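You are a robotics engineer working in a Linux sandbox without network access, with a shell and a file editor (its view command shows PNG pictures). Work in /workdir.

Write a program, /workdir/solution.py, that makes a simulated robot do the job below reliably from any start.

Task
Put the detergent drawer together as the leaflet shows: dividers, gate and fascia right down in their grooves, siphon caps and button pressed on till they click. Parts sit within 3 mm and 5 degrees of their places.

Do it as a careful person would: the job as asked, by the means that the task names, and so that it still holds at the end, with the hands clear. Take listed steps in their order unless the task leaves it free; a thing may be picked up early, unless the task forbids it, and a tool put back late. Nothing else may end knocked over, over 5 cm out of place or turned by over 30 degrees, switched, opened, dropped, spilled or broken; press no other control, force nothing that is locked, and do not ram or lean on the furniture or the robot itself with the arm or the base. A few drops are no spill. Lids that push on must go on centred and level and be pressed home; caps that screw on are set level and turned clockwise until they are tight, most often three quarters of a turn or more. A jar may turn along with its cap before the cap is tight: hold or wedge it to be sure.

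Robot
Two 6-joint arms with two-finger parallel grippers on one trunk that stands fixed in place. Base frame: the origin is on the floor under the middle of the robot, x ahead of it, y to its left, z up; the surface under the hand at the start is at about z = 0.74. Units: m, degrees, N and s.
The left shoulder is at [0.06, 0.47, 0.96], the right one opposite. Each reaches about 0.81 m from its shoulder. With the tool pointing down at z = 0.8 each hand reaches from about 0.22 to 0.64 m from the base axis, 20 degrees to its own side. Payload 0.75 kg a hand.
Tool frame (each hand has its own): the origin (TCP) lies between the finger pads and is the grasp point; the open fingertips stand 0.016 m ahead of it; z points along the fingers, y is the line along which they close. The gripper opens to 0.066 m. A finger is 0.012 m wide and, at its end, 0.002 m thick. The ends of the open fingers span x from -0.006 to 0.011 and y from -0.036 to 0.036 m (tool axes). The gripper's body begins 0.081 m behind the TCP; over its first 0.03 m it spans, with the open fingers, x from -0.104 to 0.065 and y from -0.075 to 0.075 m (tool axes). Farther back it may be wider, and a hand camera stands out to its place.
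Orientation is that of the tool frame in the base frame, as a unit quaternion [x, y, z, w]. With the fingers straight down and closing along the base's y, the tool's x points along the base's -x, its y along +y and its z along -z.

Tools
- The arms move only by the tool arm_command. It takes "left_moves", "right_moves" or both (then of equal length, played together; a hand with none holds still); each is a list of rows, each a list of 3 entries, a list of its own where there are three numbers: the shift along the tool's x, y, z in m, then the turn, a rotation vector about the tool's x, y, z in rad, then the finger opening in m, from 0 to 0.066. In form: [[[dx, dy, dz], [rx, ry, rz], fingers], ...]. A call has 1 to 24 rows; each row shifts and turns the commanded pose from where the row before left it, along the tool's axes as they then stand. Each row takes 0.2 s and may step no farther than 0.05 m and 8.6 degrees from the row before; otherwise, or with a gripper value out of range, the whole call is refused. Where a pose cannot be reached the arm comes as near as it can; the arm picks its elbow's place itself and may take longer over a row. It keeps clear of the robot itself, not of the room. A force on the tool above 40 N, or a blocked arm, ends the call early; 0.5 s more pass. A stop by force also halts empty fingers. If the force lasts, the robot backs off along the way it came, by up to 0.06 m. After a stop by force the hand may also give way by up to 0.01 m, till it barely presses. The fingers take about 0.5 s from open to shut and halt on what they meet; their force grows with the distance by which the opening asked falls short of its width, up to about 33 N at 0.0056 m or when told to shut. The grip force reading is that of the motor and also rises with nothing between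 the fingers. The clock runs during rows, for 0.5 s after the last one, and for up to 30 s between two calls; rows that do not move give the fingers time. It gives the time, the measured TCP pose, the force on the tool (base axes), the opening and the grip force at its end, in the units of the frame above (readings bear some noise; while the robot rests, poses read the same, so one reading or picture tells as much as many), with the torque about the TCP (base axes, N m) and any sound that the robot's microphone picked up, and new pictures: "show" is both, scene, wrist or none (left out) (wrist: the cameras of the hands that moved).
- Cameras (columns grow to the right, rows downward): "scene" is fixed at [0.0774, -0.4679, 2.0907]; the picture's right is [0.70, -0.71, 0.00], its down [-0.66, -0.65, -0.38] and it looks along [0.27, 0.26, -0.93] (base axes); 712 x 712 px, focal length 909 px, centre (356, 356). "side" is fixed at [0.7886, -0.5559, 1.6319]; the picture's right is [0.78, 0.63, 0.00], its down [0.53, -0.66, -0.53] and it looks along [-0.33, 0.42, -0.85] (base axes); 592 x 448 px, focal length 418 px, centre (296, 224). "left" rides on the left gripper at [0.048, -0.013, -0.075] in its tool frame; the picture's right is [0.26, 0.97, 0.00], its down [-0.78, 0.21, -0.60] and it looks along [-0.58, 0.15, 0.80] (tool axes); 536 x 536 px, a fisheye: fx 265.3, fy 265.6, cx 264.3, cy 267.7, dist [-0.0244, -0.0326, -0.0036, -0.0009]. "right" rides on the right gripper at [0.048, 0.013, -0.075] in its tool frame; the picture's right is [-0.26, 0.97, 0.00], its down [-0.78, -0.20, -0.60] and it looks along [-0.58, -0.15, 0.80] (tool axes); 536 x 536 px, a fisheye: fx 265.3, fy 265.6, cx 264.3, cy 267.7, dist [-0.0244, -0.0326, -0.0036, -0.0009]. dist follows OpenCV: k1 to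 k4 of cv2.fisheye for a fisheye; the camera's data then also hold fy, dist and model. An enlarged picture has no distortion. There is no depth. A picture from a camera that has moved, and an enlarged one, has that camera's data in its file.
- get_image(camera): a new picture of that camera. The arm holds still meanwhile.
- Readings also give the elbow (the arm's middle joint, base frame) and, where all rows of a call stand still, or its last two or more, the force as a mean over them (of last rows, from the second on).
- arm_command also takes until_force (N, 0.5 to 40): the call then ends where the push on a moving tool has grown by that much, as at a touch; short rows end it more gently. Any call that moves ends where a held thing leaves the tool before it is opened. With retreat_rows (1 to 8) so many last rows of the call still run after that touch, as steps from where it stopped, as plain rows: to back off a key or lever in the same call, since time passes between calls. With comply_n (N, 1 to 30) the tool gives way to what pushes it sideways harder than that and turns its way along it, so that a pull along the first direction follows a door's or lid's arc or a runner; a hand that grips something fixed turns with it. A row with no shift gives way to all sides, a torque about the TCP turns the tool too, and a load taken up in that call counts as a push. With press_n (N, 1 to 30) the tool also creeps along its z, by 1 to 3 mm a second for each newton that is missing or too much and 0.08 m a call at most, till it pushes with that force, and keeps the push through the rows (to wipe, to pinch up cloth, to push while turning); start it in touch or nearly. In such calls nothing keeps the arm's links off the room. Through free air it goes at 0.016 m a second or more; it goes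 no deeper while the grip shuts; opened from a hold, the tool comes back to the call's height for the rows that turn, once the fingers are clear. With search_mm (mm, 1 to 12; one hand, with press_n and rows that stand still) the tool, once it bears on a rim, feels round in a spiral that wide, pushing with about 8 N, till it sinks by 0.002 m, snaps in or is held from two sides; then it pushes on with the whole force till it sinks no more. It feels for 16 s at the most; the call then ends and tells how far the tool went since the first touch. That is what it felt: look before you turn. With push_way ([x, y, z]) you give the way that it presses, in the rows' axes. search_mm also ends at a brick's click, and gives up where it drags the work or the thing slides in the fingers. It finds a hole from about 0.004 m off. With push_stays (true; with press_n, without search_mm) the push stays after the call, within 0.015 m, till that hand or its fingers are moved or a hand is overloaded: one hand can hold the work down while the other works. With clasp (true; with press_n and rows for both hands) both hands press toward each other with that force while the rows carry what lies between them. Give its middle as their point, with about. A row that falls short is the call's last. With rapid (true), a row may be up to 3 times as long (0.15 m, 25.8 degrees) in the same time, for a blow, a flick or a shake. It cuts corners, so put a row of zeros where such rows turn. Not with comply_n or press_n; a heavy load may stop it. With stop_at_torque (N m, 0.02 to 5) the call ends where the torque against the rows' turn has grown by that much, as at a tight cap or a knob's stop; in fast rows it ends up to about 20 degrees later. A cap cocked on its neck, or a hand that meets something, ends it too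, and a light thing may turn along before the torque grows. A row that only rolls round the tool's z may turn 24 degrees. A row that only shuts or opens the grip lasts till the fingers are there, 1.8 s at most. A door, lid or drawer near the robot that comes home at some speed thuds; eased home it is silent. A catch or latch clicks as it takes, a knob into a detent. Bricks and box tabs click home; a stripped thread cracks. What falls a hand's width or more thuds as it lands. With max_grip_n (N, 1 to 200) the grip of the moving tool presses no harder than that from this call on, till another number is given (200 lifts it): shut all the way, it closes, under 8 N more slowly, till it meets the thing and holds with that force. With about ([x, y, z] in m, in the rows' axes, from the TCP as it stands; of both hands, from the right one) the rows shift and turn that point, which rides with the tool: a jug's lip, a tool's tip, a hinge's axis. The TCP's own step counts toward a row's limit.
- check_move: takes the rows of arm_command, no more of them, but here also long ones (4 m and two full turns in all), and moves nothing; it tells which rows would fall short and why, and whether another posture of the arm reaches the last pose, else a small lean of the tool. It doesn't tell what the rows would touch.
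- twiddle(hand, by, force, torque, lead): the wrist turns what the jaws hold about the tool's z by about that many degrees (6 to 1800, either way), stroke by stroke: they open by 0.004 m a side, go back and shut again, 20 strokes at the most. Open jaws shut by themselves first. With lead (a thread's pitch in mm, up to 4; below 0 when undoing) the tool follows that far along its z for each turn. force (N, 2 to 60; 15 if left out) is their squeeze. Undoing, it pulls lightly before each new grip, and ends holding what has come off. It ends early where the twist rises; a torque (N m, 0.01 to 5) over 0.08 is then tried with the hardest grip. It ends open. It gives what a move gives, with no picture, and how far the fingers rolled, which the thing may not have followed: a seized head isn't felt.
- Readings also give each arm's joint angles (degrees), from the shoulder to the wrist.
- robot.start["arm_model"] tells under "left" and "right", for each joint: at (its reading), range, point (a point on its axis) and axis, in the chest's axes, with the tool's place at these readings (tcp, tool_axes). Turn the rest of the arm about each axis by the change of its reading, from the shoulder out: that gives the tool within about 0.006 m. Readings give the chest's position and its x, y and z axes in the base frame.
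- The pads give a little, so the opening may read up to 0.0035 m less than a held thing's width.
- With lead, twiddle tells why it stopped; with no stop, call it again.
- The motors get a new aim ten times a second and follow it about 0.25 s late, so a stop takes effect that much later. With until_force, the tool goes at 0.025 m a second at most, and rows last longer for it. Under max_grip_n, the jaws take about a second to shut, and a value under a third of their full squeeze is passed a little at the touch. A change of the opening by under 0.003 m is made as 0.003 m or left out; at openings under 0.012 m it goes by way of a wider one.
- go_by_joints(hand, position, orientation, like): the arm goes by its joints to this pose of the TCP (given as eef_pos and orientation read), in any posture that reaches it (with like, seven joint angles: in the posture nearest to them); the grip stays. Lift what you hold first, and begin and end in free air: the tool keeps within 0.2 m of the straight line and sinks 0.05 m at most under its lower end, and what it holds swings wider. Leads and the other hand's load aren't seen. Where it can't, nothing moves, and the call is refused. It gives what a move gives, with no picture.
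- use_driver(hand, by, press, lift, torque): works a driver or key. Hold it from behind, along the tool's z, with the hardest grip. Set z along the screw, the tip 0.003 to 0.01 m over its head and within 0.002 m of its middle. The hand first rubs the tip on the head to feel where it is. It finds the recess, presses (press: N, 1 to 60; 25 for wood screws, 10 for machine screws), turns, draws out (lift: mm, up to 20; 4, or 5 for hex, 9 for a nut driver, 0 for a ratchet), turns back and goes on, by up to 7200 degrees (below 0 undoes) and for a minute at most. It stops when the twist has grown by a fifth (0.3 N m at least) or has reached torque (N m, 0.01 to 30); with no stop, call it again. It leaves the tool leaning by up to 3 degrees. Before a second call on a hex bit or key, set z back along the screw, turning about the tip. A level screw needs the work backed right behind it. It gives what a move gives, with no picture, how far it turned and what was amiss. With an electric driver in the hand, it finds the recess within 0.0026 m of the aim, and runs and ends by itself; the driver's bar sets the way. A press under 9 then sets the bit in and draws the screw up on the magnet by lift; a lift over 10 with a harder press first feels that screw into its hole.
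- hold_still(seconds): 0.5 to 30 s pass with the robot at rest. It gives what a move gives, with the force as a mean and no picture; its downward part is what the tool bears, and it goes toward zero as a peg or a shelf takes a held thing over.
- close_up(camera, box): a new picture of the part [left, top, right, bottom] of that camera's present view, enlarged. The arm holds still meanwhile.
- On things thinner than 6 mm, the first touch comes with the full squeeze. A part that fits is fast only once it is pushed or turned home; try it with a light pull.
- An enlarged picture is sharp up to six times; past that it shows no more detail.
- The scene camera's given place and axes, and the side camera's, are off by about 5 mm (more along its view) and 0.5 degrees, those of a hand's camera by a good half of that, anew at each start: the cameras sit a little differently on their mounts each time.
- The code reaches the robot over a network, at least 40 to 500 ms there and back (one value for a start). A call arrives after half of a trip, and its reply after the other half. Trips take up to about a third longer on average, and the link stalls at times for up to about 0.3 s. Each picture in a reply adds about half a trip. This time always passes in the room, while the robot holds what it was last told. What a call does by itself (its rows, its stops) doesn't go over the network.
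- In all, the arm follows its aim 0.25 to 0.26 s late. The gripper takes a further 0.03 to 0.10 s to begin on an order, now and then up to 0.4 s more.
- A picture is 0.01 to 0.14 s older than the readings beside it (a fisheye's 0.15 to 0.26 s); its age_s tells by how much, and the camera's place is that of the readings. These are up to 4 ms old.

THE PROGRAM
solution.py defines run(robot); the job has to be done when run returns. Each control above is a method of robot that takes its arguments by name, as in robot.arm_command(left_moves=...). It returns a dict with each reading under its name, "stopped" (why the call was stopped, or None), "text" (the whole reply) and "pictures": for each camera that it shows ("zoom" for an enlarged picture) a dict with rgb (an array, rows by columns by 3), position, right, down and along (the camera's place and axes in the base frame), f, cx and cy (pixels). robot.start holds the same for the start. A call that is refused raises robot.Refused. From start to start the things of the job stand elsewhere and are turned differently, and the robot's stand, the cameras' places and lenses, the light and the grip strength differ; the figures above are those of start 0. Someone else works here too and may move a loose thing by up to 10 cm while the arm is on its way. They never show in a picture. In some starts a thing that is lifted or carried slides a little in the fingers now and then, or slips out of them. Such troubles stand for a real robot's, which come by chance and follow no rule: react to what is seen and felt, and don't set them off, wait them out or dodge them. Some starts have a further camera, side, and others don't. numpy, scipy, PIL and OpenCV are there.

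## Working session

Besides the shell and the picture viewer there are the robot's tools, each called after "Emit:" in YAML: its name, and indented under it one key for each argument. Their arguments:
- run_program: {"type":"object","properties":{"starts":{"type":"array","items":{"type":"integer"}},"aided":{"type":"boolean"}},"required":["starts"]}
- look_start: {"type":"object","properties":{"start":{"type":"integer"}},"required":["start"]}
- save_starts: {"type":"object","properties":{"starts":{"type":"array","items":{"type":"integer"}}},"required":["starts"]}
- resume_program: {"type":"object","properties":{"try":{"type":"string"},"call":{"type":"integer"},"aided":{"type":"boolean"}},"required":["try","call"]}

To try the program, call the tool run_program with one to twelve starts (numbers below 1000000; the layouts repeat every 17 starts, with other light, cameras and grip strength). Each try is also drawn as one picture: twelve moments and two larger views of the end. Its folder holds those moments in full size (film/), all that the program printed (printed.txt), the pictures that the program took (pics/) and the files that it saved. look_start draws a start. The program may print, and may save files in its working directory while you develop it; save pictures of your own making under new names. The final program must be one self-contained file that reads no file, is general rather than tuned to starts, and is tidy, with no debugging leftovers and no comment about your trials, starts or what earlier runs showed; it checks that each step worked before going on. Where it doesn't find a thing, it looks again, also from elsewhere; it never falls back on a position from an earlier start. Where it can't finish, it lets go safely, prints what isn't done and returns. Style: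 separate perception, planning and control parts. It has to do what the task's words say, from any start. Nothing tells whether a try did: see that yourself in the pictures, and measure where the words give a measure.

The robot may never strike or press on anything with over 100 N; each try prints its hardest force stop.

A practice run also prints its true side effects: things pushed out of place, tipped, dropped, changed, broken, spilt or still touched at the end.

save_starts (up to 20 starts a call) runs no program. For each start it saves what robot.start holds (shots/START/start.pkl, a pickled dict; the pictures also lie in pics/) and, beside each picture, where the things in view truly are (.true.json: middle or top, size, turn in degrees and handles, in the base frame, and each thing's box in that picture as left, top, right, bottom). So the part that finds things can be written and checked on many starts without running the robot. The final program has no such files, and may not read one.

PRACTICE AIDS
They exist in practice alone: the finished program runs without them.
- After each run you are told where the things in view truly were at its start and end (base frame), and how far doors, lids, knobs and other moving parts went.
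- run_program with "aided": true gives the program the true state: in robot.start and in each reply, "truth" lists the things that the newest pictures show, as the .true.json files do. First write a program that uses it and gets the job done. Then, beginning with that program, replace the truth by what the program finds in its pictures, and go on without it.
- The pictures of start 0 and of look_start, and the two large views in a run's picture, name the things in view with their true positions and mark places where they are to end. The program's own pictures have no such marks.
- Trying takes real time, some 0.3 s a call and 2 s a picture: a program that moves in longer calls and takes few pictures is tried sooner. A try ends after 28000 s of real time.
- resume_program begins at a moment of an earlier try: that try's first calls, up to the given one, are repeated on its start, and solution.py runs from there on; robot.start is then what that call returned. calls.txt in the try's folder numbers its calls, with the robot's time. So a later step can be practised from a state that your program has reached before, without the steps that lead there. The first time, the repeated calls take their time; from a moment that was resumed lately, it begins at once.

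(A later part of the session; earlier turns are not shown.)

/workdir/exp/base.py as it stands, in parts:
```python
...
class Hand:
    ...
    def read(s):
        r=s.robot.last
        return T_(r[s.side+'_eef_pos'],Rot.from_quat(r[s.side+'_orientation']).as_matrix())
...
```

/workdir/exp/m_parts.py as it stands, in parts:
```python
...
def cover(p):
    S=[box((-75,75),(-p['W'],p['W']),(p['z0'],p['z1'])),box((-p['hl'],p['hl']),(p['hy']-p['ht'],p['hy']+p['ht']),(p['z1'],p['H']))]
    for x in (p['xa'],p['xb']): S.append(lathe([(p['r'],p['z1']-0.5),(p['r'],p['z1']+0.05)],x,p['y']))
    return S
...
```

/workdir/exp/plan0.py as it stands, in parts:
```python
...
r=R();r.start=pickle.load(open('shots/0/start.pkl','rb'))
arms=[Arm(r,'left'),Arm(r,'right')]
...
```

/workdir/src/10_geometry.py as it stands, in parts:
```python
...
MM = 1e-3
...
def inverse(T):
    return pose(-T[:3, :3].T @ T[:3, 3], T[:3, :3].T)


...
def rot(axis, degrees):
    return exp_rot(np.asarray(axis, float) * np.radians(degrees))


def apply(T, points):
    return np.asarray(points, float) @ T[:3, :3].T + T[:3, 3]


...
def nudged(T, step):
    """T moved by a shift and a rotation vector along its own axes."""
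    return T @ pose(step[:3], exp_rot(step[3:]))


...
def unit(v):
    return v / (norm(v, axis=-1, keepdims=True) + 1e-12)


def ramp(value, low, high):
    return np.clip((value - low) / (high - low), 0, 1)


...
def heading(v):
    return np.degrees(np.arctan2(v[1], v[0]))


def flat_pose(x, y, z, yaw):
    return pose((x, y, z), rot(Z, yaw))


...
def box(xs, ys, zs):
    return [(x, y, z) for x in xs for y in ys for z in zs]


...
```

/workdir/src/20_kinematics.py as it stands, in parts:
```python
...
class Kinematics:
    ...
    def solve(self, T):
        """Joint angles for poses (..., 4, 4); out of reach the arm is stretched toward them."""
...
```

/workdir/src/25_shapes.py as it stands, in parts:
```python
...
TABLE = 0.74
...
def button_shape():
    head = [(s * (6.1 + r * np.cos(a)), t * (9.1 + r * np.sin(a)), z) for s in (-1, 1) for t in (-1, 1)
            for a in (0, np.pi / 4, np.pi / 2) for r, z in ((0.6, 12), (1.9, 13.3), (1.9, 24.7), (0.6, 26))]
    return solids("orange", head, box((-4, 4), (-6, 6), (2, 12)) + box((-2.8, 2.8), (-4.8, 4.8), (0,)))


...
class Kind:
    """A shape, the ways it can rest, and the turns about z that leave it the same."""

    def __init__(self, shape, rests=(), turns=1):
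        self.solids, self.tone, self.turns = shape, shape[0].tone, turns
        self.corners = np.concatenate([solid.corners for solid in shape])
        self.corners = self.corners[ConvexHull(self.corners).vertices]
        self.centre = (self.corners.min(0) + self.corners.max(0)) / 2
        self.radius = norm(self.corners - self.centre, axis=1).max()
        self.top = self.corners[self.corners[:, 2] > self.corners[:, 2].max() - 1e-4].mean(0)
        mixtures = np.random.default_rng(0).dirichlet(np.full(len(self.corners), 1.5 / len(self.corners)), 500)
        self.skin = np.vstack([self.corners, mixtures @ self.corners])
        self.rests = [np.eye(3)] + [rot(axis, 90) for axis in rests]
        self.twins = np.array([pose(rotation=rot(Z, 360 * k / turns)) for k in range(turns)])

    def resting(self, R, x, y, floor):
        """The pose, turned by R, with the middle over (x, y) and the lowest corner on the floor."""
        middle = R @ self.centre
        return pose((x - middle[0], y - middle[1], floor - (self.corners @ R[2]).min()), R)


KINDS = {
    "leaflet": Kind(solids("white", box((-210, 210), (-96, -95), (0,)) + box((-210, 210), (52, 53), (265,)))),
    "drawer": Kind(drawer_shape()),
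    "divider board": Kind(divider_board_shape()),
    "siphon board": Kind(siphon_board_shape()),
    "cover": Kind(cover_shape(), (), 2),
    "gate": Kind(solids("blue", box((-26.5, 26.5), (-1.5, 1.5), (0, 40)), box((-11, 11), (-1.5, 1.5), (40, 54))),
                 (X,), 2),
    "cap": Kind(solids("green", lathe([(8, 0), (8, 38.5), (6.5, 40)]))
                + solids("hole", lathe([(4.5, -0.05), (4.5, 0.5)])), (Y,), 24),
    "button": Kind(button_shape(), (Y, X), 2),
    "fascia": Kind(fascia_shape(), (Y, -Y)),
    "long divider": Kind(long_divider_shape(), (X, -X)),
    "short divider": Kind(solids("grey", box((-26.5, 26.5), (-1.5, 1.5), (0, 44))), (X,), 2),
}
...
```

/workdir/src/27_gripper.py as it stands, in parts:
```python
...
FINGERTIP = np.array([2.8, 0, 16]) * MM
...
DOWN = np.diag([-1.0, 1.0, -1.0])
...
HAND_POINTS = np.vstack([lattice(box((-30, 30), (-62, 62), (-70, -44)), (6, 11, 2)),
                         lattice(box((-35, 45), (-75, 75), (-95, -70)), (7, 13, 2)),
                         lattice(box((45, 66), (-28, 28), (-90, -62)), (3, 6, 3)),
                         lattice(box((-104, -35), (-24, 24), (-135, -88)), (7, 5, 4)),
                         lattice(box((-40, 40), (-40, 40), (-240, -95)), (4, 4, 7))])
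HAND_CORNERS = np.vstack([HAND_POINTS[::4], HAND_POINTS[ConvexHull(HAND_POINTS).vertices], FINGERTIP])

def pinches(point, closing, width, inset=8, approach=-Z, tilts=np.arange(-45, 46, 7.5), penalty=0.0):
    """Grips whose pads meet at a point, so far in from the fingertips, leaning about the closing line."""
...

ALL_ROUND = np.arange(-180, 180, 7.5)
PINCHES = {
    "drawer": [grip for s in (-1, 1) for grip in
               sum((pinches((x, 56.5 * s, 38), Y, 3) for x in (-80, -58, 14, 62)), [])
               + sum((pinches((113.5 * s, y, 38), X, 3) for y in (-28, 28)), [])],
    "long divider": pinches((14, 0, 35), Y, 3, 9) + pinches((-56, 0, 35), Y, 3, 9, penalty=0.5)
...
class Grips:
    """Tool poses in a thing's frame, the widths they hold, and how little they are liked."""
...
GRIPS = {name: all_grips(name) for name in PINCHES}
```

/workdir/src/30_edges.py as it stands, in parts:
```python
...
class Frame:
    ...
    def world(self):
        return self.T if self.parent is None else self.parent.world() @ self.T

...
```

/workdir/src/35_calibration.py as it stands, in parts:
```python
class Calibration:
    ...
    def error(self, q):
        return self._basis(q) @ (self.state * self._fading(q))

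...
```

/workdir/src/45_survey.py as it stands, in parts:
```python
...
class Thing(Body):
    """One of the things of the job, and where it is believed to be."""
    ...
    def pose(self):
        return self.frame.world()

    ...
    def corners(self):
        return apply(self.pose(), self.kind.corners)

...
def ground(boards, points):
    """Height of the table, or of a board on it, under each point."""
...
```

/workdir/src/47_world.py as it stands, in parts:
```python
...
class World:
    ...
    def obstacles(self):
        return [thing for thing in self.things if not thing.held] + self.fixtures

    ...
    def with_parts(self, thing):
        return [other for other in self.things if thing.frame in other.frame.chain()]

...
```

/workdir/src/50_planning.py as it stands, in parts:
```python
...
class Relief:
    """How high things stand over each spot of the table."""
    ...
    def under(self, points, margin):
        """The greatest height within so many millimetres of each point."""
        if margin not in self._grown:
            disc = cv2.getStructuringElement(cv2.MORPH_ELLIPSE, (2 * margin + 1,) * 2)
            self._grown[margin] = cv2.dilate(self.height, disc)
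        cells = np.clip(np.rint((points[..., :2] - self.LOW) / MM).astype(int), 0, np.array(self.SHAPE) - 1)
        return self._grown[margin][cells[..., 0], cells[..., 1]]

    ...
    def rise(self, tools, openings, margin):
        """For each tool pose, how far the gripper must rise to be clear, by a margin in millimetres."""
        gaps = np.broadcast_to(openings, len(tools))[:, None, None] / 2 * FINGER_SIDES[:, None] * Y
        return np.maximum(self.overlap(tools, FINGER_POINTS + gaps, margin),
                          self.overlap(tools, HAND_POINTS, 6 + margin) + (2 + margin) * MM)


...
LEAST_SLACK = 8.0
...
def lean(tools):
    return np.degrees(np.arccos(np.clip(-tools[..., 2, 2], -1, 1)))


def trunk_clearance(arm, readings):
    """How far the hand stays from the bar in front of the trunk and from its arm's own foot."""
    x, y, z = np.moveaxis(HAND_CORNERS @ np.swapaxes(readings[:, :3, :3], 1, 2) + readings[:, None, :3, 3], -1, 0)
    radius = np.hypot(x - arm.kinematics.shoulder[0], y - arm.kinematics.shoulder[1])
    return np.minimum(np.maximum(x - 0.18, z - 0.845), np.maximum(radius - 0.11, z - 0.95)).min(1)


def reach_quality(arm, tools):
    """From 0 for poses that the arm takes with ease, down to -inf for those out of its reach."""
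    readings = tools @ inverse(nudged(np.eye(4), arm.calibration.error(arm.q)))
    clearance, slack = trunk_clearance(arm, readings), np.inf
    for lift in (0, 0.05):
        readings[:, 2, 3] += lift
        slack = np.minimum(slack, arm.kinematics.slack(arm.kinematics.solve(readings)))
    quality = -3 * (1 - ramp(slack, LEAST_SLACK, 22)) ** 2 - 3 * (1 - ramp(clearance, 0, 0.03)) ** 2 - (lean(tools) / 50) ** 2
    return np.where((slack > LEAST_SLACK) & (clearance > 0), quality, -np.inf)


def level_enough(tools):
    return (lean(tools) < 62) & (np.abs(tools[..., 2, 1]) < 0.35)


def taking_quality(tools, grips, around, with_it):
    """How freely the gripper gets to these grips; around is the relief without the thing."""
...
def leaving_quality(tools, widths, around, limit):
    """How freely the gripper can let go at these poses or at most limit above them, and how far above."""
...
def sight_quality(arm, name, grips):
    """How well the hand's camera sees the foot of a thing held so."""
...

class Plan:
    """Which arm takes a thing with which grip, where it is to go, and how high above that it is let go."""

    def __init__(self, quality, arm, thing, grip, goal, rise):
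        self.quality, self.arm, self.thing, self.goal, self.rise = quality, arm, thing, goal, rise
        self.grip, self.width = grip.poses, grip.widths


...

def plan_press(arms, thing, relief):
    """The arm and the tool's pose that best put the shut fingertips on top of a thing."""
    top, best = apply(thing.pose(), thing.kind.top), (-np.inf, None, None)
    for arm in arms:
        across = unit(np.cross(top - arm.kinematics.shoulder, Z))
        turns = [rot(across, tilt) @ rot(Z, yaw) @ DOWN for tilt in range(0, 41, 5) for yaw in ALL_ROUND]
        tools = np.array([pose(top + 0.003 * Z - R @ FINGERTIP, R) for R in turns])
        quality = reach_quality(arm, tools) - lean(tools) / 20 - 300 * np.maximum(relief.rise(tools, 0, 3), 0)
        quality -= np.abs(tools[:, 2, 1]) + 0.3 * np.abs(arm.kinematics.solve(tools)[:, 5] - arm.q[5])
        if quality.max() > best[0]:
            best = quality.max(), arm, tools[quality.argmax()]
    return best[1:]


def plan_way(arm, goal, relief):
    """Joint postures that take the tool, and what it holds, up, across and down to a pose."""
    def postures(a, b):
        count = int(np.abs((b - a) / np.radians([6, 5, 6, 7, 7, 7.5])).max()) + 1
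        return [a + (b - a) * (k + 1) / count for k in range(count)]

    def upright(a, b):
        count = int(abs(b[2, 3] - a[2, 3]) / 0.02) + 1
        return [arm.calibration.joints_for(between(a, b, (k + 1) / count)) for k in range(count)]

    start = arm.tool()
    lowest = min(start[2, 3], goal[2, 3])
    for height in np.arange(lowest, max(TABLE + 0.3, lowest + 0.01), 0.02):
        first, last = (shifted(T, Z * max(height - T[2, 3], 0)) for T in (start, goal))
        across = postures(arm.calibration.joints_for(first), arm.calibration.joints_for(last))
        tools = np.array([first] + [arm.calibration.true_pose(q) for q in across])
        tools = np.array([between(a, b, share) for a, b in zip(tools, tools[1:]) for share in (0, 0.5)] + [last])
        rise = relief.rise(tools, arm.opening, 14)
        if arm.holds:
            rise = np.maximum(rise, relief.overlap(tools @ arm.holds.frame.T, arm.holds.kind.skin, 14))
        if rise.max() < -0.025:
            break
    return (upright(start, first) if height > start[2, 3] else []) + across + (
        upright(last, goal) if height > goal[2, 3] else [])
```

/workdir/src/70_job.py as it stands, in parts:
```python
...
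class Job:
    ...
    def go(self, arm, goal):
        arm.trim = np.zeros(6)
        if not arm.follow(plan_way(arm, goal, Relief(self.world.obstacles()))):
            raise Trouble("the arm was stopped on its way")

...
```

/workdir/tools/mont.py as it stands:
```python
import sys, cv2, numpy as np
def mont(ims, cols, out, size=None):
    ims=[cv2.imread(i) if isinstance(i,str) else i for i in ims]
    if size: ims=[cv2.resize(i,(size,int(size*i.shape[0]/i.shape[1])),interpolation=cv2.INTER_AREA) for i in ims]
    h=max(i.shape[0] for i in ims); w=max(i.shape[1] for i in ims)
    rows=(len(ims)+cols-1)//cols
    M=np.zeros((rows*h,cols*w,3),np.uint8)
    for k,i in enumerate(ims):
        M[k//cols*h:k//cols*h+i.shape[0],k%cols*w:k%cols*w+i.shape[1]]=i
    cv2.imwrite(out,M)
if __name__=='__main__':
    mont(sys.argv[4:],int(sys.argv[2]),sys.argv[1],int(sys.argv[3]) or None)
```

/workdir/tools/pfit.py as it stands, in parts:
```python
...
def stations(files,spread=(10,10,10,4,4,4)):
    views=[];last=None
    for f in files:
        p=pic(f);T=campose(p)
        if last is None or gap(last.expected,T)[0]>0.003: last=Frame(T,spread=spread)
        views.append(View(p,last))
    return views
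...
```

```bash
cd /workdir; cut -c1-400 runs/025_start8/notes.txt; rm -f view/a.png; ls runs/025_start8/look*.jpg | tr '\n' ' '; python3 tools/mont.py view/a.png 4 450 $(ls runs/025_start8/look*.jpg | tail -12)
```

```text
[192 397s] look 58 [ 1.7   2.16 -0.18  0.76  1.22 -0.21] drawe:0.75 sipho:0.66 cover:0.64 cap:0.71 cap:0.76
[192 397s] plan cap right -5.14 lean 45.0 [ 5.8   0.   38.76] rise 0.012082428324374112
[196 405s] look 59 [ 0.14  0.15 -0.62  0.57  0.28 -0.01] sipho:0.61 cap:0.75
[197 408s]   aim [-1.11 -0.71  1.02 -0.07  0.15  0.04] [-3.4 -2.1  2.7]
[198 408s] look 60 [ 0.11 -0.19 -0.25  0.2   0.15  0.05] sipho:0.68 cap:0.73
[198 408s] take miss [-0.8  -0.91  0.4  -0.01 -0.13  0.03]
[199 410s] gripped 0.015 33.1
[201 413s]   in hand [ 0.8  -0.02 -0.34  0.25 -3.6  -0.17]
[201 413s] look 61 [ 0.13  0.07  0.07 -0.02  0.03  0.  ] cap:0.78
[204 424s]   in hand [-0.16 -0.07  0.25 -0.15  0.39  0.1 ]
[204 424s] look 62 [-0.64 -2.45  1.99 -0.44  0.15 -0.35] drawe:0.75 divid:0.59 gate:0.73 cap:0.72 long :0.72 short:0.70 short:0.50
[204 424s] rel [ 3.28  0.13 33.5   3.28  0.13 33.5 ]
[204 424s] checkpoint hover
[205 428s]   aim [1.   0.3  0.24 0.   0.02 0.01] [0.6 0.5 2.7]
[206 428s] look 63 [ 0.64  0.17  0.36 -0.03 -0.04 -0.02] drawe:0.65 gate:0.72 cap:0.63 long :0.68 short:0.76 short:0.45
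[206 428s] rel [ 0.55 -1.32  8.29  0.55 -1.32  8.29]
[207 431s]   aim [ 0.31  1.68  1.5   0.23 -0.21 -0.01] [-1.3 -1.2  2.6]
[208 433s]   aim [-2.05  0.91 -0.03  0.25  0.03  0.26] [0.  0.3 1.5]
[209 436s]   aim [-1.3   0.25 -0.64 -0.14  0.42 -0.03] [0.7 1.3 2.1]
[210 438s]   aim [ 1.62 -0.26  0.49 -0.    0.11 -0.13] [0.7 0.6 2.7]
[211 440s]   aim [ 0.81 -1.7  -0.03 -0.09 -0.11 -0.22] [1.2 0.8 2.1]
[212 443s]   aim [-1.17 -0.37  0.48  0.09 -0.15 -0.14] [ 1.  -0.5  1.9]
[213 445s]   aim [-1.98  1.32 -1.04  0.18  0.2   0.52] [2.7 1.  2.2]
[214 447s]   aim [-0.12  1.3  -1.15  0.17  0.01  0.1 ] [1.3 1.  2.8]
[215 450s]   aim [ 1.18  0.74  2.44  0.09 -0.09 -0.28] [-1.5 -0.8  1.3]
[216 450s] look 64 [ 0.04  0.09  0.13  0.03 -0.08 -0.02] drawe:0.60 gate:0.71 cap:0.50 long :0.69 short:0.44
[216 450s] rel [ 0.41 -1.26  0.35  0.41 -1.26  0.35]
[217 453s]   aim [-0.56 -1.2  -2.1  -0.13  0.03 -0.03] [0.9 0.8 2.4]
[218 455s]   aim [ 1.13 -0.83  2.32 -0.05 -0.29  0.11] [-0.2 -1.7  2.6]
[219 458s]   aim [ 2.3  -0.21  0.89 -0.15 -0.22 -0.29] [-0.8 -0.5  2.2]
[220 460s]   aim [ 0.39  1.27  0.41  0.23 -0.11  0.28] [-1.2 -1.1  3. ]
[221 462s]   aim [ 0.13  0.25  0.88  0.05  0.04 -0.09] [-1.4 -1.4  1.8]
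[222 462s] look 65 [ 0.21 -0.09  0.42  0.02 -0.01 -0.01] drawe:0.58 gate:0.69 cap:0.57 long :0.66 short:0.44
[222 462s] rel [0.12 0.44 1.81 0.12 0.44 1.81]
[224 464s]   in hand [ 0.05  0.09 -0.04  0.17 -0.18 -0.16]
[224 464s] look 66 [ 0.03 -0.02 -0.11  0.03 -0.04 -0.08] drawe:0.58 gate:0.69 cap:0.52 long :0.69 short:0.44
[224 464s] rel [-1.07  1.34 -1.23 -1.07  1.34 -1.23]
[226 469s]   in hand [-0.37 -0.24  0.49  0.3  -0.37 -0.24]
[226 469s] look 67 [-0.05  0.01 -0.07  0.1  -0.15 -0.08] drawe:0.39 long :0.63 short:0.36
[226 469s] rel [ -0.72   0.83 -22.49  -0.72   0.83 -22.49]
[226 469s] down 0.0062451049941381065 [-2.5 -0.8 -0.3]
[229 474s] look 68 [ 0.26 -0.15 -0.1  -0.16  0.09 -0.12] drawe:0.74 divid:0.86 gate:0.73 cap:0.27 long :0.69 short:0.72 short:0.42
[229 474s] left at [-1.89  0.42  3.1  -0.09  0.4   0.25]
[229 474s] checkpoint released
[232 480s] look 69 [ 0.01  0.47  0.76 -0.66 -0.59  0.03] drawe:0.71 cap:0.40 long :0.54 short:0.50 short:0.52
[232 480s] before press [-1.38  0.06 -0.5 ] 19.99999999996778
[233 484s]   aim [-0.58  0.9   0.09  0.09 -0.2   0.27] [ 0.5 -0.3  2.3]
[234 484s] look 70 [-1.33 -0.41  0.95 -0.14 -0.3   0.07] drawe:0.78 cap:0.09 long :0.49 short:0.27
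[235 487s]   aim [ 0.83  0.69  1.24  0.5  -0.16  0.  ] [-0.3 -1.3  1.1]
[236 489s] pressed 10 [ 3.25  2.83 -3.38] [-1.65 -2.24  9.67] 9
right_joint angles: [48.2, 49.1, 0.0, 65.5, -2.5, 44.1, -71.2]
right_elbow: [0.2368, -0.272, 1.1109]
right joints allow a turn about the tool's z of: [240.0, -100.0]
chest position: [-0.0003, -0.0002, 0.9599]
chest axes: [[1.0, 0.0, 0.0002], [0.0, 1.0, 0.0001], [-0.0002, -0.0001, 1.0]]
heard: snap
[237 492s] pressed 20 [ 6.81  6.64 -3.47] [-5.54 -6.48 18.44] ip_force: 26.0
right_joint angles: [48.2, 49.3, 0.0, 65.5, -2.7, 42.5, -71.2]
right_elbow: [0.2378, -0.2711, 1.11]
right joints allow a turn about the tool's z of: [240.0, -100.0]
chest position: [-0.0005, -0.0002, 0.9599]
chest axes: [[1.0, 0.0, 0.0004], [0.0, 1.0, 0.0001], [-0.0004, -0.0001, 1.0]]
[238 495s] pressed 30 [13.84 14.22 -3.52] [ -9.18 -10.51  27.8 ] ip_force: 26.1
right_joint angles: [48.2, 50.0, 0.0, 65.0, -2.9, 39.7, -71.2]
right_elbow: [0.2389, -0.27, 1.1069]
right joints allow a turn about the tool's z of: [240.0, -100.0]
chest position: [-0.0006, -0.0002, 0.9599]
chest axes: [[1.0, 0.0, 0.0006], [0.0, 1.0, 0.0001], [-0.0006, -0.0001, 1.0]]
[242 501s] look 71 [ 0.5   0.78 -0.29  0.05  0.16 -0.1 ] drawe:0.71 cap:0.48 long :0.61 short:0.52 short:0.52
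[242 501s] after press [-1.41 -0.68 -1.52]
[242 501s] checkpoint pressed
runs/025_start8/look058.jpg runs/025_start8/look059.jpg runs/025_start8/look060.jpg runs/025_start8/look061.jpg runs/025_start8/look062.jpg runs/025_start8/look063.jpg runs/025_start8/look064.jpg runs/025_start8/look065.jpg runs/025_start8/look066.jpg runs/025_start8/look067.jpg runs/025_start8/look068.jpg runs/025_start8/look069.jpg runs/025_start8/look070.jpg runs/025_start8/look071.jpg 
```

View /workdir/view/a.png

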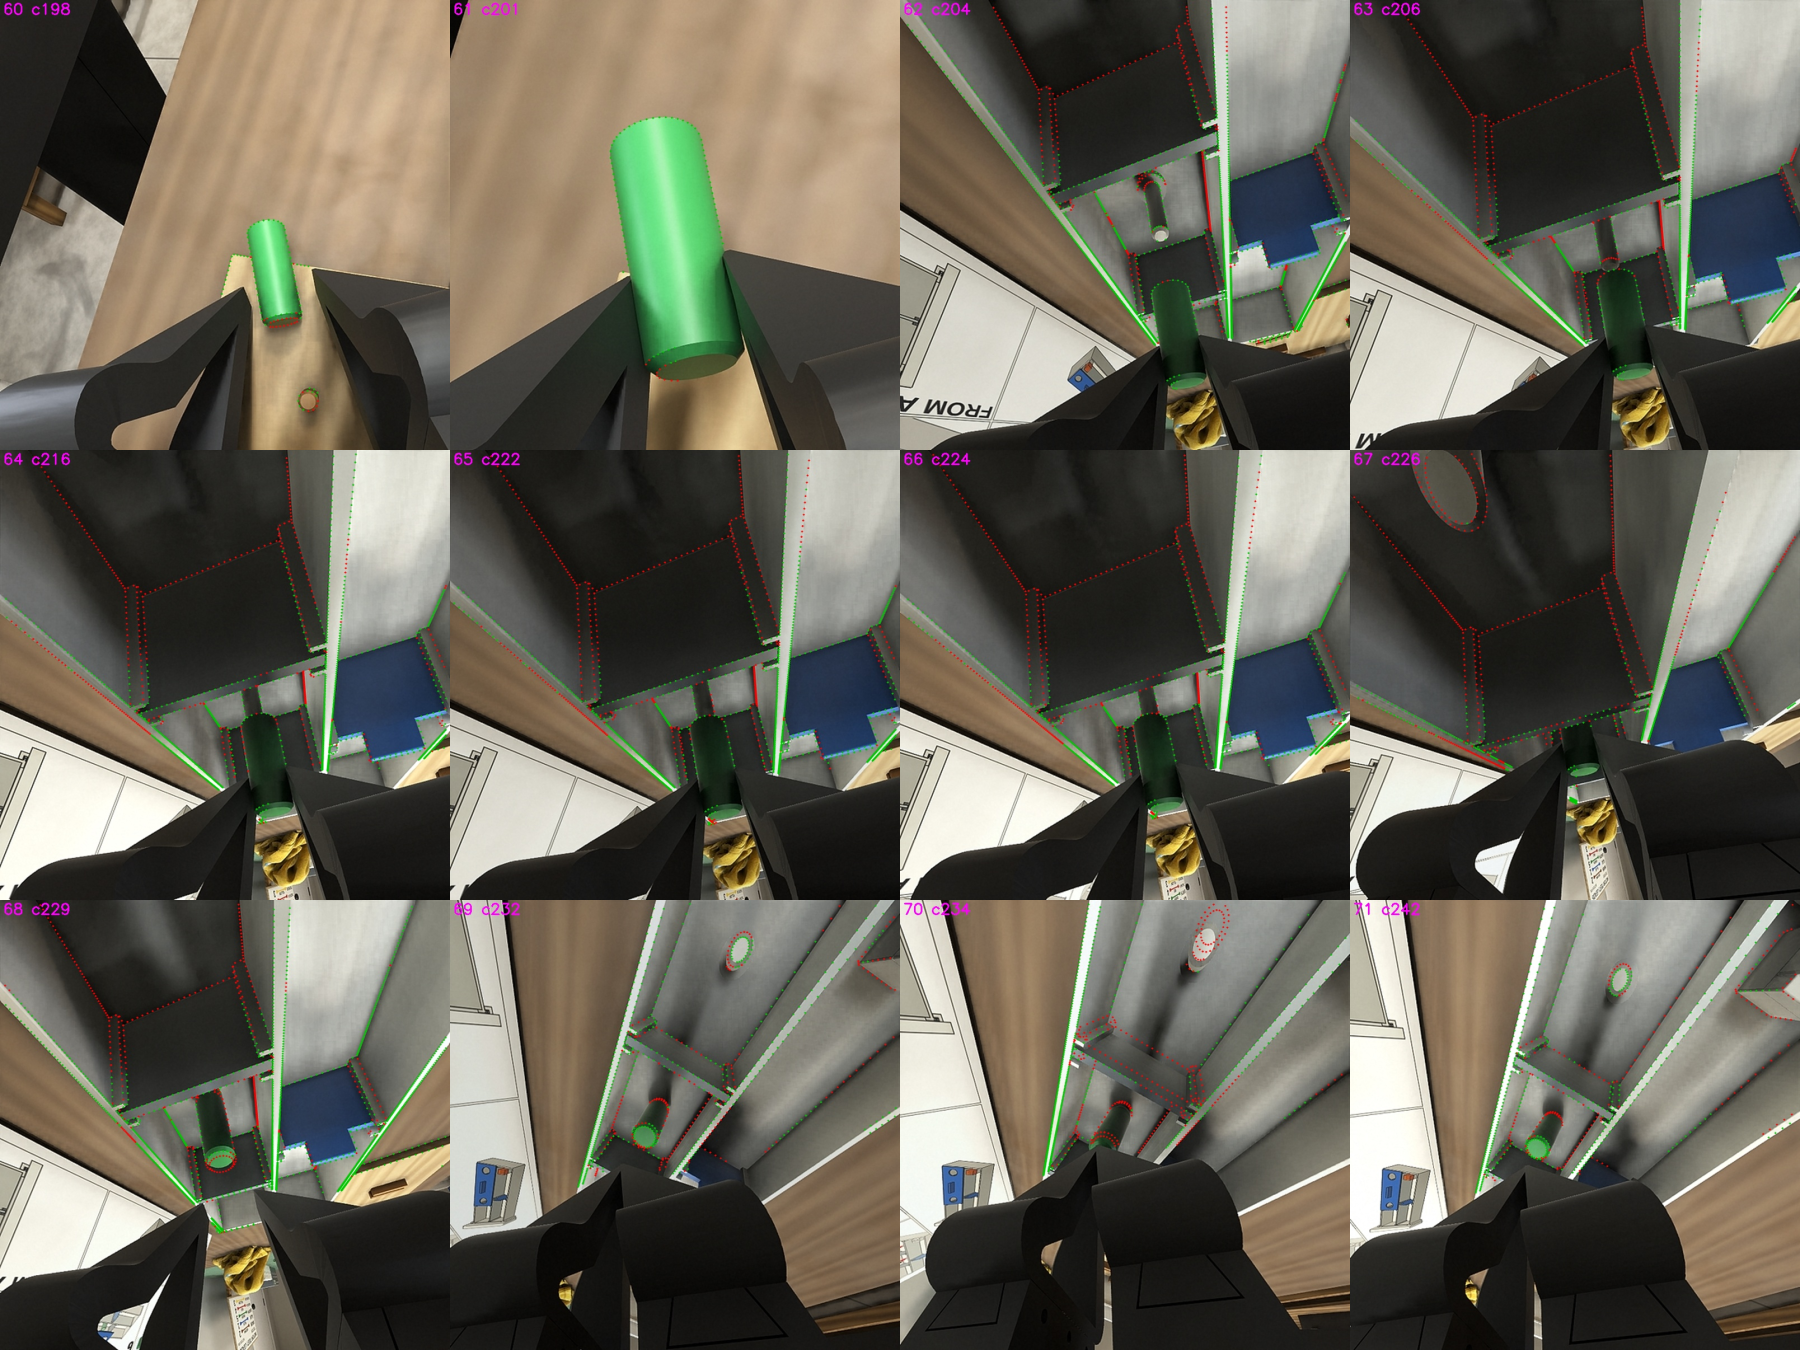

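```bash
cd /workdir
python3 - <<'E'
p='src/50_planning.py';s=open(p).read()
a=s.index("class Plan:");b=s.index("def plan_press")
s=s[:a]+'''class Choice:
    """The grips with which an arm can take a thing, or the one with which it holds it."""

    def __init__(self, arm, thing, grips, quality):
        self.arm, self.thing, self.grips, self.quality = arm, thing, grips, quality

    def tools(self, goal):
        """The tool's poses for each of the thing's turns at the goal (rows) and each grip."""
        return (goal @ self.thing.kind.twins)[:, None] @ self.grips.poses

    def leaving(self, goal, relief, limit):
        tools = self.tools(goal)
        widths = np.tile(self.grips.widths, len(tools))
        return [a.reshape(tools.shape[:2]) for a in leaving_quality(tools.reshape(-1, 4, 4), widths, relief, limit)]


def choices_for(arms, things, bodies):
    """All ways to come by one of these things; one that is in a hand already leaves no other."""
    for arm in arms:
        if arm.holds in things:
            grip = Grips(inverse(arm.holds.frame.T)[None], np.array([arm.width + 0.001]), np.zeros(1))
            return [Choice(arm, arm.holds, grip, np.zeros(1))]
    found, with_it = [], Relief(bodies)
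    for thing in things:
        grips = GRIPS[thing.name]
        tools = thing.pose() @ grips.poses
        free = taking_quality(tools, grips, Relief([body for body in bodies if body is not thing]), with_it)
        for arm in arms:
            quality = (free + reach_quality(arm, tools)).reshape(thing.kind.turns, -1)
            usable = np.flatnonzero(quality.max(0) > -np.inf)
            rows = quality.argmax(0)[usable] * quality.shape[1] + usable
            if len(rows) and not arm.holds:
                found.append(Choice(arm, thing, grips[rows], quality.ravel()[rows]))
    return found


class Plan:
    """Which arm takes a thing with which grip, and where the thing is to go."""

    def __init__(self, quality, choice, index, goal):
        self.quality, self.arm, self.thing, self.goal = quality, choice.arm, choice.thing, goal
        self.grip, self.width = choice.grips.poses[index], choice.grips.widths[index]


def plan_move(choices, goal, relief, limit, by_sight=True):
    """The best way to bring one of the things to a pose, or to let it go at most limit above; or None."""
    best = None
    for choice in choices:
        quality = choice.quality + choice.leaving(goal, relief, limit)[0] + reach_quality(choice.arm, choice.tools(goal))
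        if by_sight:
            quality += sight_quality(choice.arm, choice.thing.name, choice.grips)
        twin, index = np.unravel_index(quality.argmax(), quality.shape)
        if quality.max() > (best.quality if best else -np.inf):
            best = Plan(quality.max(), choice, index, goal @ choice.thing.kind.twins[twin])
    return best


'''+s[b:]
a=s.index("def trunk_clearance");b=s.index("def level_enough")
s=s[:a]+'''def trunk_clearance(arm, readings):
    """How far the hand stays from the bar in front of the trunk and from its arm's own foot."""
    x, y, z = np.moveaxis(readings[:, :3, :3] @ HAND_CORNERS.T + readings[:, :3, 3:], 1, 0)
    radius = np.hypot(x - arm.kinematics.shoulder[0], y - arm.kinematics.shoulder[1])
    return np.minimum(np.maximum(x - 0.18, z - 0.845), np.maximum(radius - 0.11, z - 0.95)).min(1)


def reach_quality(arm, tools):
    """From 0 for poses that the arm takes with ease, down to -inf for those out of its reach."""
    readings = tools.reshape(-1, 4, 4) @ inverse(nudged(np.eye(4), arm.calibration.error(arm.q)))
    quality = np.full(len(readings), -np.inf)
    slack = arm.kinematics.slack(arm.kinematics.solve(readings))
    rows = np.flatnonzero(slack > LEAST_SLACK)
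    readings = readings[rows]
    clearance = trunk_clearance(arm, readings)
    readings[:, 2, 3] += 0.05
    slack = np.minimum(slack[rows], arm.kinematics.slack(arm.kinematics.solve(readings)))
    strain = 3 * (1 - ramp(slack, LEAST_SLACK, 22)) ** 2 + 3 * (1 - ramp(clearance, 0, 0.03)) ** 2
    quality[rows] = np.where((slack > LEAST_SLACK) & (clearance > 0), -strain, -np.inf)
    return quality.reshape(tools.shape[:-2]) - (lean(tools) / 50) ** 2


'''+s[b:]
a=s.index("def plan_press");b=s.index("def plan_way")
s=s[:a]+'''def pressing_tools(arm, tops, yaws):
    """Poses that put the shut fingertips on these points, leaning away from the shoulder, and their quality."""
    outward = unit((tops - arm.kinematics.shoulder) * (1, 1, 0))
    tilts = np.radians([0, 6, 12, 18, 25, 35])
    leans = Rotation.from_rotvec((np.cross(outward, Z)[:, None] * tilts[:, None]).reshape(-1, 3)).as_matrix()
    turns = (leans[:, None] @ np.array([rot(Z, yaw) @ DOWN for yaw in yaws])).reshape(len(tops), -1, 3, 3)
    tools = np.tile(np.eye(4), turns.shape[:2] + (1, 1))
    tools[..., :3, :3], tools[..., :3, 3] = turns, tops[:, None] - turns @ FINGERTIP
    return tools, reach_quality(arm, tools) - (lean(tools) / 12) ** 2


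def plan_press(arms, top, relief, across=None):
    """The arm and the tool's pose that best press on a point; on an edge the fingertips lie across it."""
    best = (-np.inf, None, None)
    for arm in arms:
        tools, quality = (a[0] for a in pressing_tools(arm, top[None] + 0.003 * Z, ALL_ROUND))
        quality -= 300 * np.maximum(relief.rise(tools, 0, 3), 0) + np.abs(tools[:, 2, 1])
        quality -= 0.1 * np.abs(arm.kinematics.solve(tools) - arm.q).sum(1)
        if across is not None:
            quality += 2 * np.abs(tools[:, :3, 0] @ across)
        if quality.max() > best[0]:
            best = quality.max(), arm, tools[quality.argmax()]
    return best[1:]


'''+s[b:]
open(p,'w').write(s)
p='src/27_gripper.py';s=open(p).read()
s=s.replace("HAND_CORNERS = np.vstack([HAND_POINTS[::4], HAND_POINTS[ConvexHull(HAND_POINTS).vertices], FINGERTIP])",
"""HAND_CORNERS = np.array(box((-30, 30), (-62, 0, 62), (-44,)) + box((-35, 45), (-75, 75), (-70,))
                        + box((66, -104), (-26, 26), (-75, -135)) + box((-40, 40), (-40, 40), (-160, -240))
                        + box((3,), (-25, 25), (16, -14))) * MM""")
s=s.replace("""               sum((pinches((x, 56.5 * s, 38), Y, 3) for x in (-80, -58, 14, 62)), [])
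               + sum((pinches((113.5 * s, y, 38), X, 3) for y in (-28, 28)), [])],""","""               sum((pinches((x, 56.5 * s, 38), Y, 3, tilts=BY_15) for x in (-75, 14, 75)), [])
               + sum((pinches((113.5 * s, y, 38), X, 3, tilts=BY_15) for y in (-28, 28)), [])],""")
s=s.replace("ALL_ROUND = np.arange(-180, 180, 7.5)","ALL_ROUND, BY_15 = np.arange(-180, 180, 7.5), np.arange(-45, 46, 15)")
open(p,'w').write(s)
E
cat > src/55_stations.py <<'E'
MODEL_PLACE = flat_pose(0.4, 0, TABLE, 0)


def flat_poses(xs, ys, yaws):
    """A grid of poses on the table."""
    poses = np.tile(np.array([flat_pose(0, 0, TABLE, yaw) for yaw in yaws]), (len(xs), len(ys), 1, 1, 1))
    poses[..., 0, 3], poses[..., 1, 3] = xs[:, None, None], ys[:, None]
    return poses


def footprint(corners):
    """Points, a centimetre apart, over the rectangle that these corners cover."""
    low, high = corners.min(0), corners.max(0)
    xs, ys = (np.linspace(a, b, int((b - a) / 0.01) + 2) for a, b in zip(low[:2], high[:2]))
    return np.array(box(xs, ys, (0,)))


def placed(poses, points):
    return np.swapaxes(poses[..., :3, :3] @ points.T + poses[..., :3, 3:], -1, -2)


def as_far_as(steps, step):
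    """The relief of the drawer, at a model place, with all that the leaflet puts in before this step."""
    parts = [Thing(s.name, MODEL_PLACE @ s.seat) for s in steps[:steps.index(step)]]
    return Relief([Thing("drawer", MODEL_PLACE)] + parts)


def step_quality(step, choices, relief, arms, stations):
    """How well a step can be done with the drawer at each of these stations."""
    best = np.full(len(stations), -np.inf)
    for choice in choices:
        quality = choice.quality + choice.leaving(MODEL_PLACE @ step.seat, relief, step.release)[0]
        quality = (quality + sight_quality(choice.arm, step.name, choice.grips)).ravel()
        rows = np.argsort(-quality)[:80]
        rows = rows[quality[rows] > -np.inf]
        if len(rows):
            tools = stations[:, None] @ choice.tools(step.seat).reshape(-1, 4, 4)[rows]
            best = np.maximum(best, (quality[rows] + reach_quality(choice.arm, tools)).max(1))
    if step.clicks:
        tops = placed(stations, apply(step.seat, KINDS[step.name].top[None]))[:, 0]
        best += np.max([pressing_tools(arm, tops, (0, 180))[1].max(1) for arm in arms], 0)
    return best


class Stations:
    """Places to which the drawer can be slid, on a grid through the place where it stands."""

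    CELL, TURN = 0.015, 10

    def __init__(self, world):
        drawer = world.drawer
        (x, y), yaw = drawer.pose()[:2, 3], heading(drawer.pose()[:3, 0])
        steps = [np.arange(min(round((low - at) / self.CELL), -1), max(round((high - at) / self.CELL), 1) + 1)
                 for at, low, high in ((x, 0.29, 0.56), (y, -0.22, 0.16))]
        steps.append(np.arange(-180, 180, self.TURN) // self.TURN)
        self.here = tuple(-axis[0] for axis in steps)
        self.axes = x + steps[0] * self.CELL, y + steps[1] * self.CELL, yaw + steps[2] * self.TURN
        self.poses = flat_poses(*self.axes)
        self.world = world
        self.relief = Relief([body for body in world.obstacles() if body not in world.with_parts(drawer)])
        outline = footprint(drawer.kind.corners)
        self.outline = outline[(np.abs(outline) > np.abs(outline).max(0) - 0.002)[:, :2].any(1)]
        self.crowding = self._crowding(self.poses, self.outline)

    def _crowding(self, poses, outline):
        """From 0 with room all round, over 1 close to something, to 100 in its way or off the table."""
        points = placed(poses, outline)
        low, near, wide = (self.relief.under(points, margin).max(-1) - TABLE for margin in (2, 9, 25))
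        inside = (points[..., 0] - self.world.edge[0] - self.world.edge[1] * points[..., 1]).min(-1)
        return 100.0 * ((low > 0.002) | (inside < 0.005)) + (near > 0.002) + 2 * (wide > 0.03) + (inside < 0.03)

    def values(self, wants, arms):
        """For the first of the wanted steps, and for all of them: how far each station falls short of the best."""
        sparse = np.indices(self.crowding.shape).sum(0) % 3 == sum(self.here) % 3
        chosen = (self.crowding < 100) & sparse
        chosen[self.here] = True
        shortfalls = np.full((len(wants),) + chosen.shape, np.inf)
        for shortfall, (step, choices, relief) in zip(shortfalls, wants):
            quality = step_quality(step, choices, relief, arms, self.poses[chosen])
            if step.name == "fascia":
                quality -= self._crowding(self.poses[chosen], footprint(apply(step.seat, KINDS[step.name].corners))) ** 2
            if quality.max() > -50:
                shortfall[chosen] = np.where(quality > -50, quality.max() - quality, np.inf)
        weights = np.r_[2, 0.85 ** np.arange(len(wants) - 1)]
        return shortfalls[0], np.tensordot(weights, np.clip(shortfalls, 0.7, 5), 1) + 0.3 * self.crowding

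    def _tolls(self, choices):
        """For the best grips on the drawer: what it costs to be at each station with it."""
        ranked = sorted(((quality, choice, k) for choice in choices for k, quality in enumerate(choice.quality)),
                        key=lambda grip: -grip[0])[:60]
        near = ndimage.binary_dilation(self.crowding < 100) | (np.abs(
            np.moveaxis(np.indices(self.crowding.shape), 0, -1) - self.here).max(-1) < 3)
        tolls = np.full((len(ranked),) + near.shape, np.inf, np.float32)
        for toll, (_, choice, k) in zip(tolls, ranked):
            toll[near] = 1 + 2 * self.crowding[near] - reach_quality(choice.arm, self.poses[near] @ choice.grips.poses[k])
        return ranked, tolls / 100

    def plan_slide(self, choices, first, overall):
        """A grip on the drawer and its way to the best station that one slide gets to; or None."""
        if not choices:
            return None
        ranked, tolls = self._tolls(choices)
        costs = np.full(tolls.shape, np.inf, np.float32)
        costs[(slice(None),) + self.here] = [-0.5 * quality for quality, _, _ in ranked]
        for _ in range(40):
            neighbours = ndimage.minimum_filter(costs, footprint=ndimage.generate_binary_structure(3, 1)[None], mode="nearest")
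            costs = np.minimum(costs, neighbours + tolls)
        cells = np.moveaxis(np.indices(first.shape), 0, -1)
        ideal = cells.reshape(-1, 3)[np.argmin(np.where(first < np.inf, overall, np.inf))]
        total = costs + np.where(first < np.inf, overall, 1000 + self.crowding + np.abs(cells - ideal).sum(-1))
        grip, *cell = np.unravel_index(total.argmin(), total.shape)
        way = [tuple(cell)]
        while way[-1] != self.here:
            around = [tuple(np.clip(np.add(way[-1], move), 0, np.array(first.shape) - 1)) for move in box(*[(-1, 0, 1)] * 3)]
            way.append(min(around, key=lambda cell: costs[grip][cell]))
        if len(way) == 1:
            return None
        marks = np.array([[axis[k] for axis, k in zip(self.axes, cell)] for cell in way[::-1]])
        marks[1:-1] = (marks[:-2] + 2 * marks[1:-1] + marks[2:]) / 4
        plan = Plan(-total.min(), ranked[grip][1], ranked[grip][2], self.poses[tuple(cell)])
        plan.way = [flat_pose(x, y, TABLE, yaw) for x, y, yaw in marks]
        return plan


def plan_setting_down(arms, step, choices, step_relief, world):
    """A way to put a part down so that it can be taken to its seat from there; or None."""
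    kind, grips = KINDS[step.name], GRIPS[step.name]
    relief = Relief([body for body in world.obstacles() if len(choices) > 1 and choices[0].thing is not choices[-1].thing
                     or body is not choices[0].thing])
    onward = leaving_quality(MODEL_PLACE @ step.seat @ grips.poses, grips.widths, step_relief, step.release)[0]
    onward = np.tile(onward.reshape(kind.turns, -1).max(0), kind.turns)
    spots = flat_poses(np.arange(0.27, 0.6, 0.025), np.arange(-0.5, 0.5, 0.025), np.arange(0, 360, 22.5)).reshape(-1, 4, 4)
    offers = []
    for rest in kind.steady:
        T = kind.resting(rest, 0, 0, 0)
        points = placed(spots, footprint(apply(T, kind.corners)))
        floor = ground(world.boards, spots[:, :3, 3])
        flat = (relief.under(points, 10).max(1) < floor + 0.002) & (relief.under(points, 1).min(1) > floor - 0.002)
        flat &= points[..., 0].min(1) > world.edge[0] + 0.04
        goals = spots[flat] @ T
        goals[:, 2, 3] += floor[flat] - TABLE
        quality = -sum(ramp(relief.under(points[flat], margin).max(1) - floor[flat], 0.003, 0.04) for margin in (20, 35))
        rows = np.argsort(-quality + 0.3 * np.random.default_rng(0).random(len(quality)))[:1200]
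        goals, quality = goals[rows], quality[rows]
        again = taking_quality(MODEL_PLACE @ T @ grips.poses, grips, Relief([]), Relief([Thing(step.name, MODEL_PLACE @ T)]))
        again += onward + sight_quality(arms[0], step.name, grips)
        rows = np.argsort(-again)[:60]
        quality += np.max([(again[rows] + reach_quality(arm, goals[:, None] @ grips.poses[rows])).max(1) for arm in arms], 0)
        there = np.full(len(goals), -np.inf)
        for choice in choices:
            first = (choice.quality + choice.leaving(MODEL_PLACE @ T, Relief([]), 0.002)[0]).ravel()
            rows = np.argsort(-first)[:60]
            tools = goals[:, None] @ choice.tools(np.eye(4)).reshape(-1, 4, 4)[rows]
            there = np.maximum(there, (first[rows] + reach_quality(choice.arm, tools)).max(1))
        offers += [offer for offer in zip(quality + there, goals) if offer[0] > -np.inf]
    for _, goal in sorted(offers, key=lambda offer: -offer[0])[:40]:
        plan = plan_move(choices, goal, relief, 0.002, by_sight=False)
        if plan:
            return plan
    return None
E
python3 - <<'E'
p='/workdir/src/25_shapes.py';s=open(p).read()
s=s.replace("def __init__(self, shape, rests=(), turns=1):","def __init__(self, shape, rests=(), turns=1, stands=True):")
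s=s.replace("""        self.twins = np""","""        self.steady = self.rests[0 if stands else 1:]
        self.twins = np""")
s=s.replace("""                 (X,), 2),
    "cap\"""","""                 (X,), 2, stands=False),
    "cap\"""")
s=s.replace("Kind(button_shape(), (Y, X), 2)","Kind(button_shape(), (Y, X), 2, stands=False)")
s=s.replace("(0, 44))), (X,), 2),","(0, 44))), (X,), 2, stands=False),")
open(p,'w').write(s)
E
cat exp/plan0.py | head -50; ls runs | tr '\n' ' '; ls exp
```

```text
import sys,time;sys.path.insert(0,'tools')
from dev import *
globals().update(load_src())
class R: pass
r=R();r.start=pickle.load(open('shots/0/start.pkl','rb'))
arms=[Arm(r,'left'),Arm(r,'right')]
for a in arms: print(a.camera.nominal[:3,3],a.kinematics.from_reading(r.start[a.side+'_joint angles'])-a.q)
for run in sorted(glob.glob('runs/013_*/found.pkl')):
    things=[Thing(n,T) for n,T in pickle.load(open(run,'rb'))];D=things[0];o=[];t0=time.time()
    for t in things: t.square_up()
    for st in leaflet_steps():
        c=[t for t in things if t.name==st.name and not t.seated]
        p=plan_step(arms,st,c,D,things)
        o.append(st.name[:3]+(':%s%.1f/%d/%d'%(p.arm.side[0],p.quality,lean(p.thing.pose()@p.grip),p.rise/MM) if p else ':--'))
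        if c: t=p.thing if p else c[0];t.attach(D.frame,st.seat);t.seated=True
    print(run[9:16],D.pose()[:2,3].round(2),int(heading(D.pose()[:,0])),' '.join(o),'%.1fs'%(time.time()-t0))
002_start8 003_start8 004_start8 005_start3 006_start3 007_start1 008_start3 009_start3 010_start3 011_start3 012_start22 013_start17 013_start18 013_start19 013_start20 013_start21 013_start22 013_start23 013_start24 013_start25 013_start26 013_start27 013_start31 014_start0 014_start8 015_start8 016_start8 017_start8 018_start8 019_start3 019_start8 020_start8 021_start8 022_start8 023_start8 024_start8 025_start8 armerr.py
base.py
body.pkl
body.py
body2.py
charts.py
charts2.py
chk.py
chk2.py
cmd0.py
cmd1.py
cmd2.py
cmd3.py
col.py
dbg.py
drawer.pkl
drawer2.pkl
e1.py
e10.py
e11.py
e12.py
e13.py
e14.py
e15.py
e16.py
e17.py
e18.py
e19.py
e2.py
e3.py
e4.py
e5.py
e6.py
e7.py
e8.py
e9.py
fric.py
grip.py
kp.py
kp2.py
leaf.py
m_drawer.py
m_drawer2.py
m_drawer3.py
m_finger.py
m_parts.py
m_parts2.py
pl1.py
plan0.py
rect.py
short.py
stair.py
stair2.py
stair3.py
stair4.py
stair5.py
surv.py
sweep.py
sweep2.py
wall.py
```

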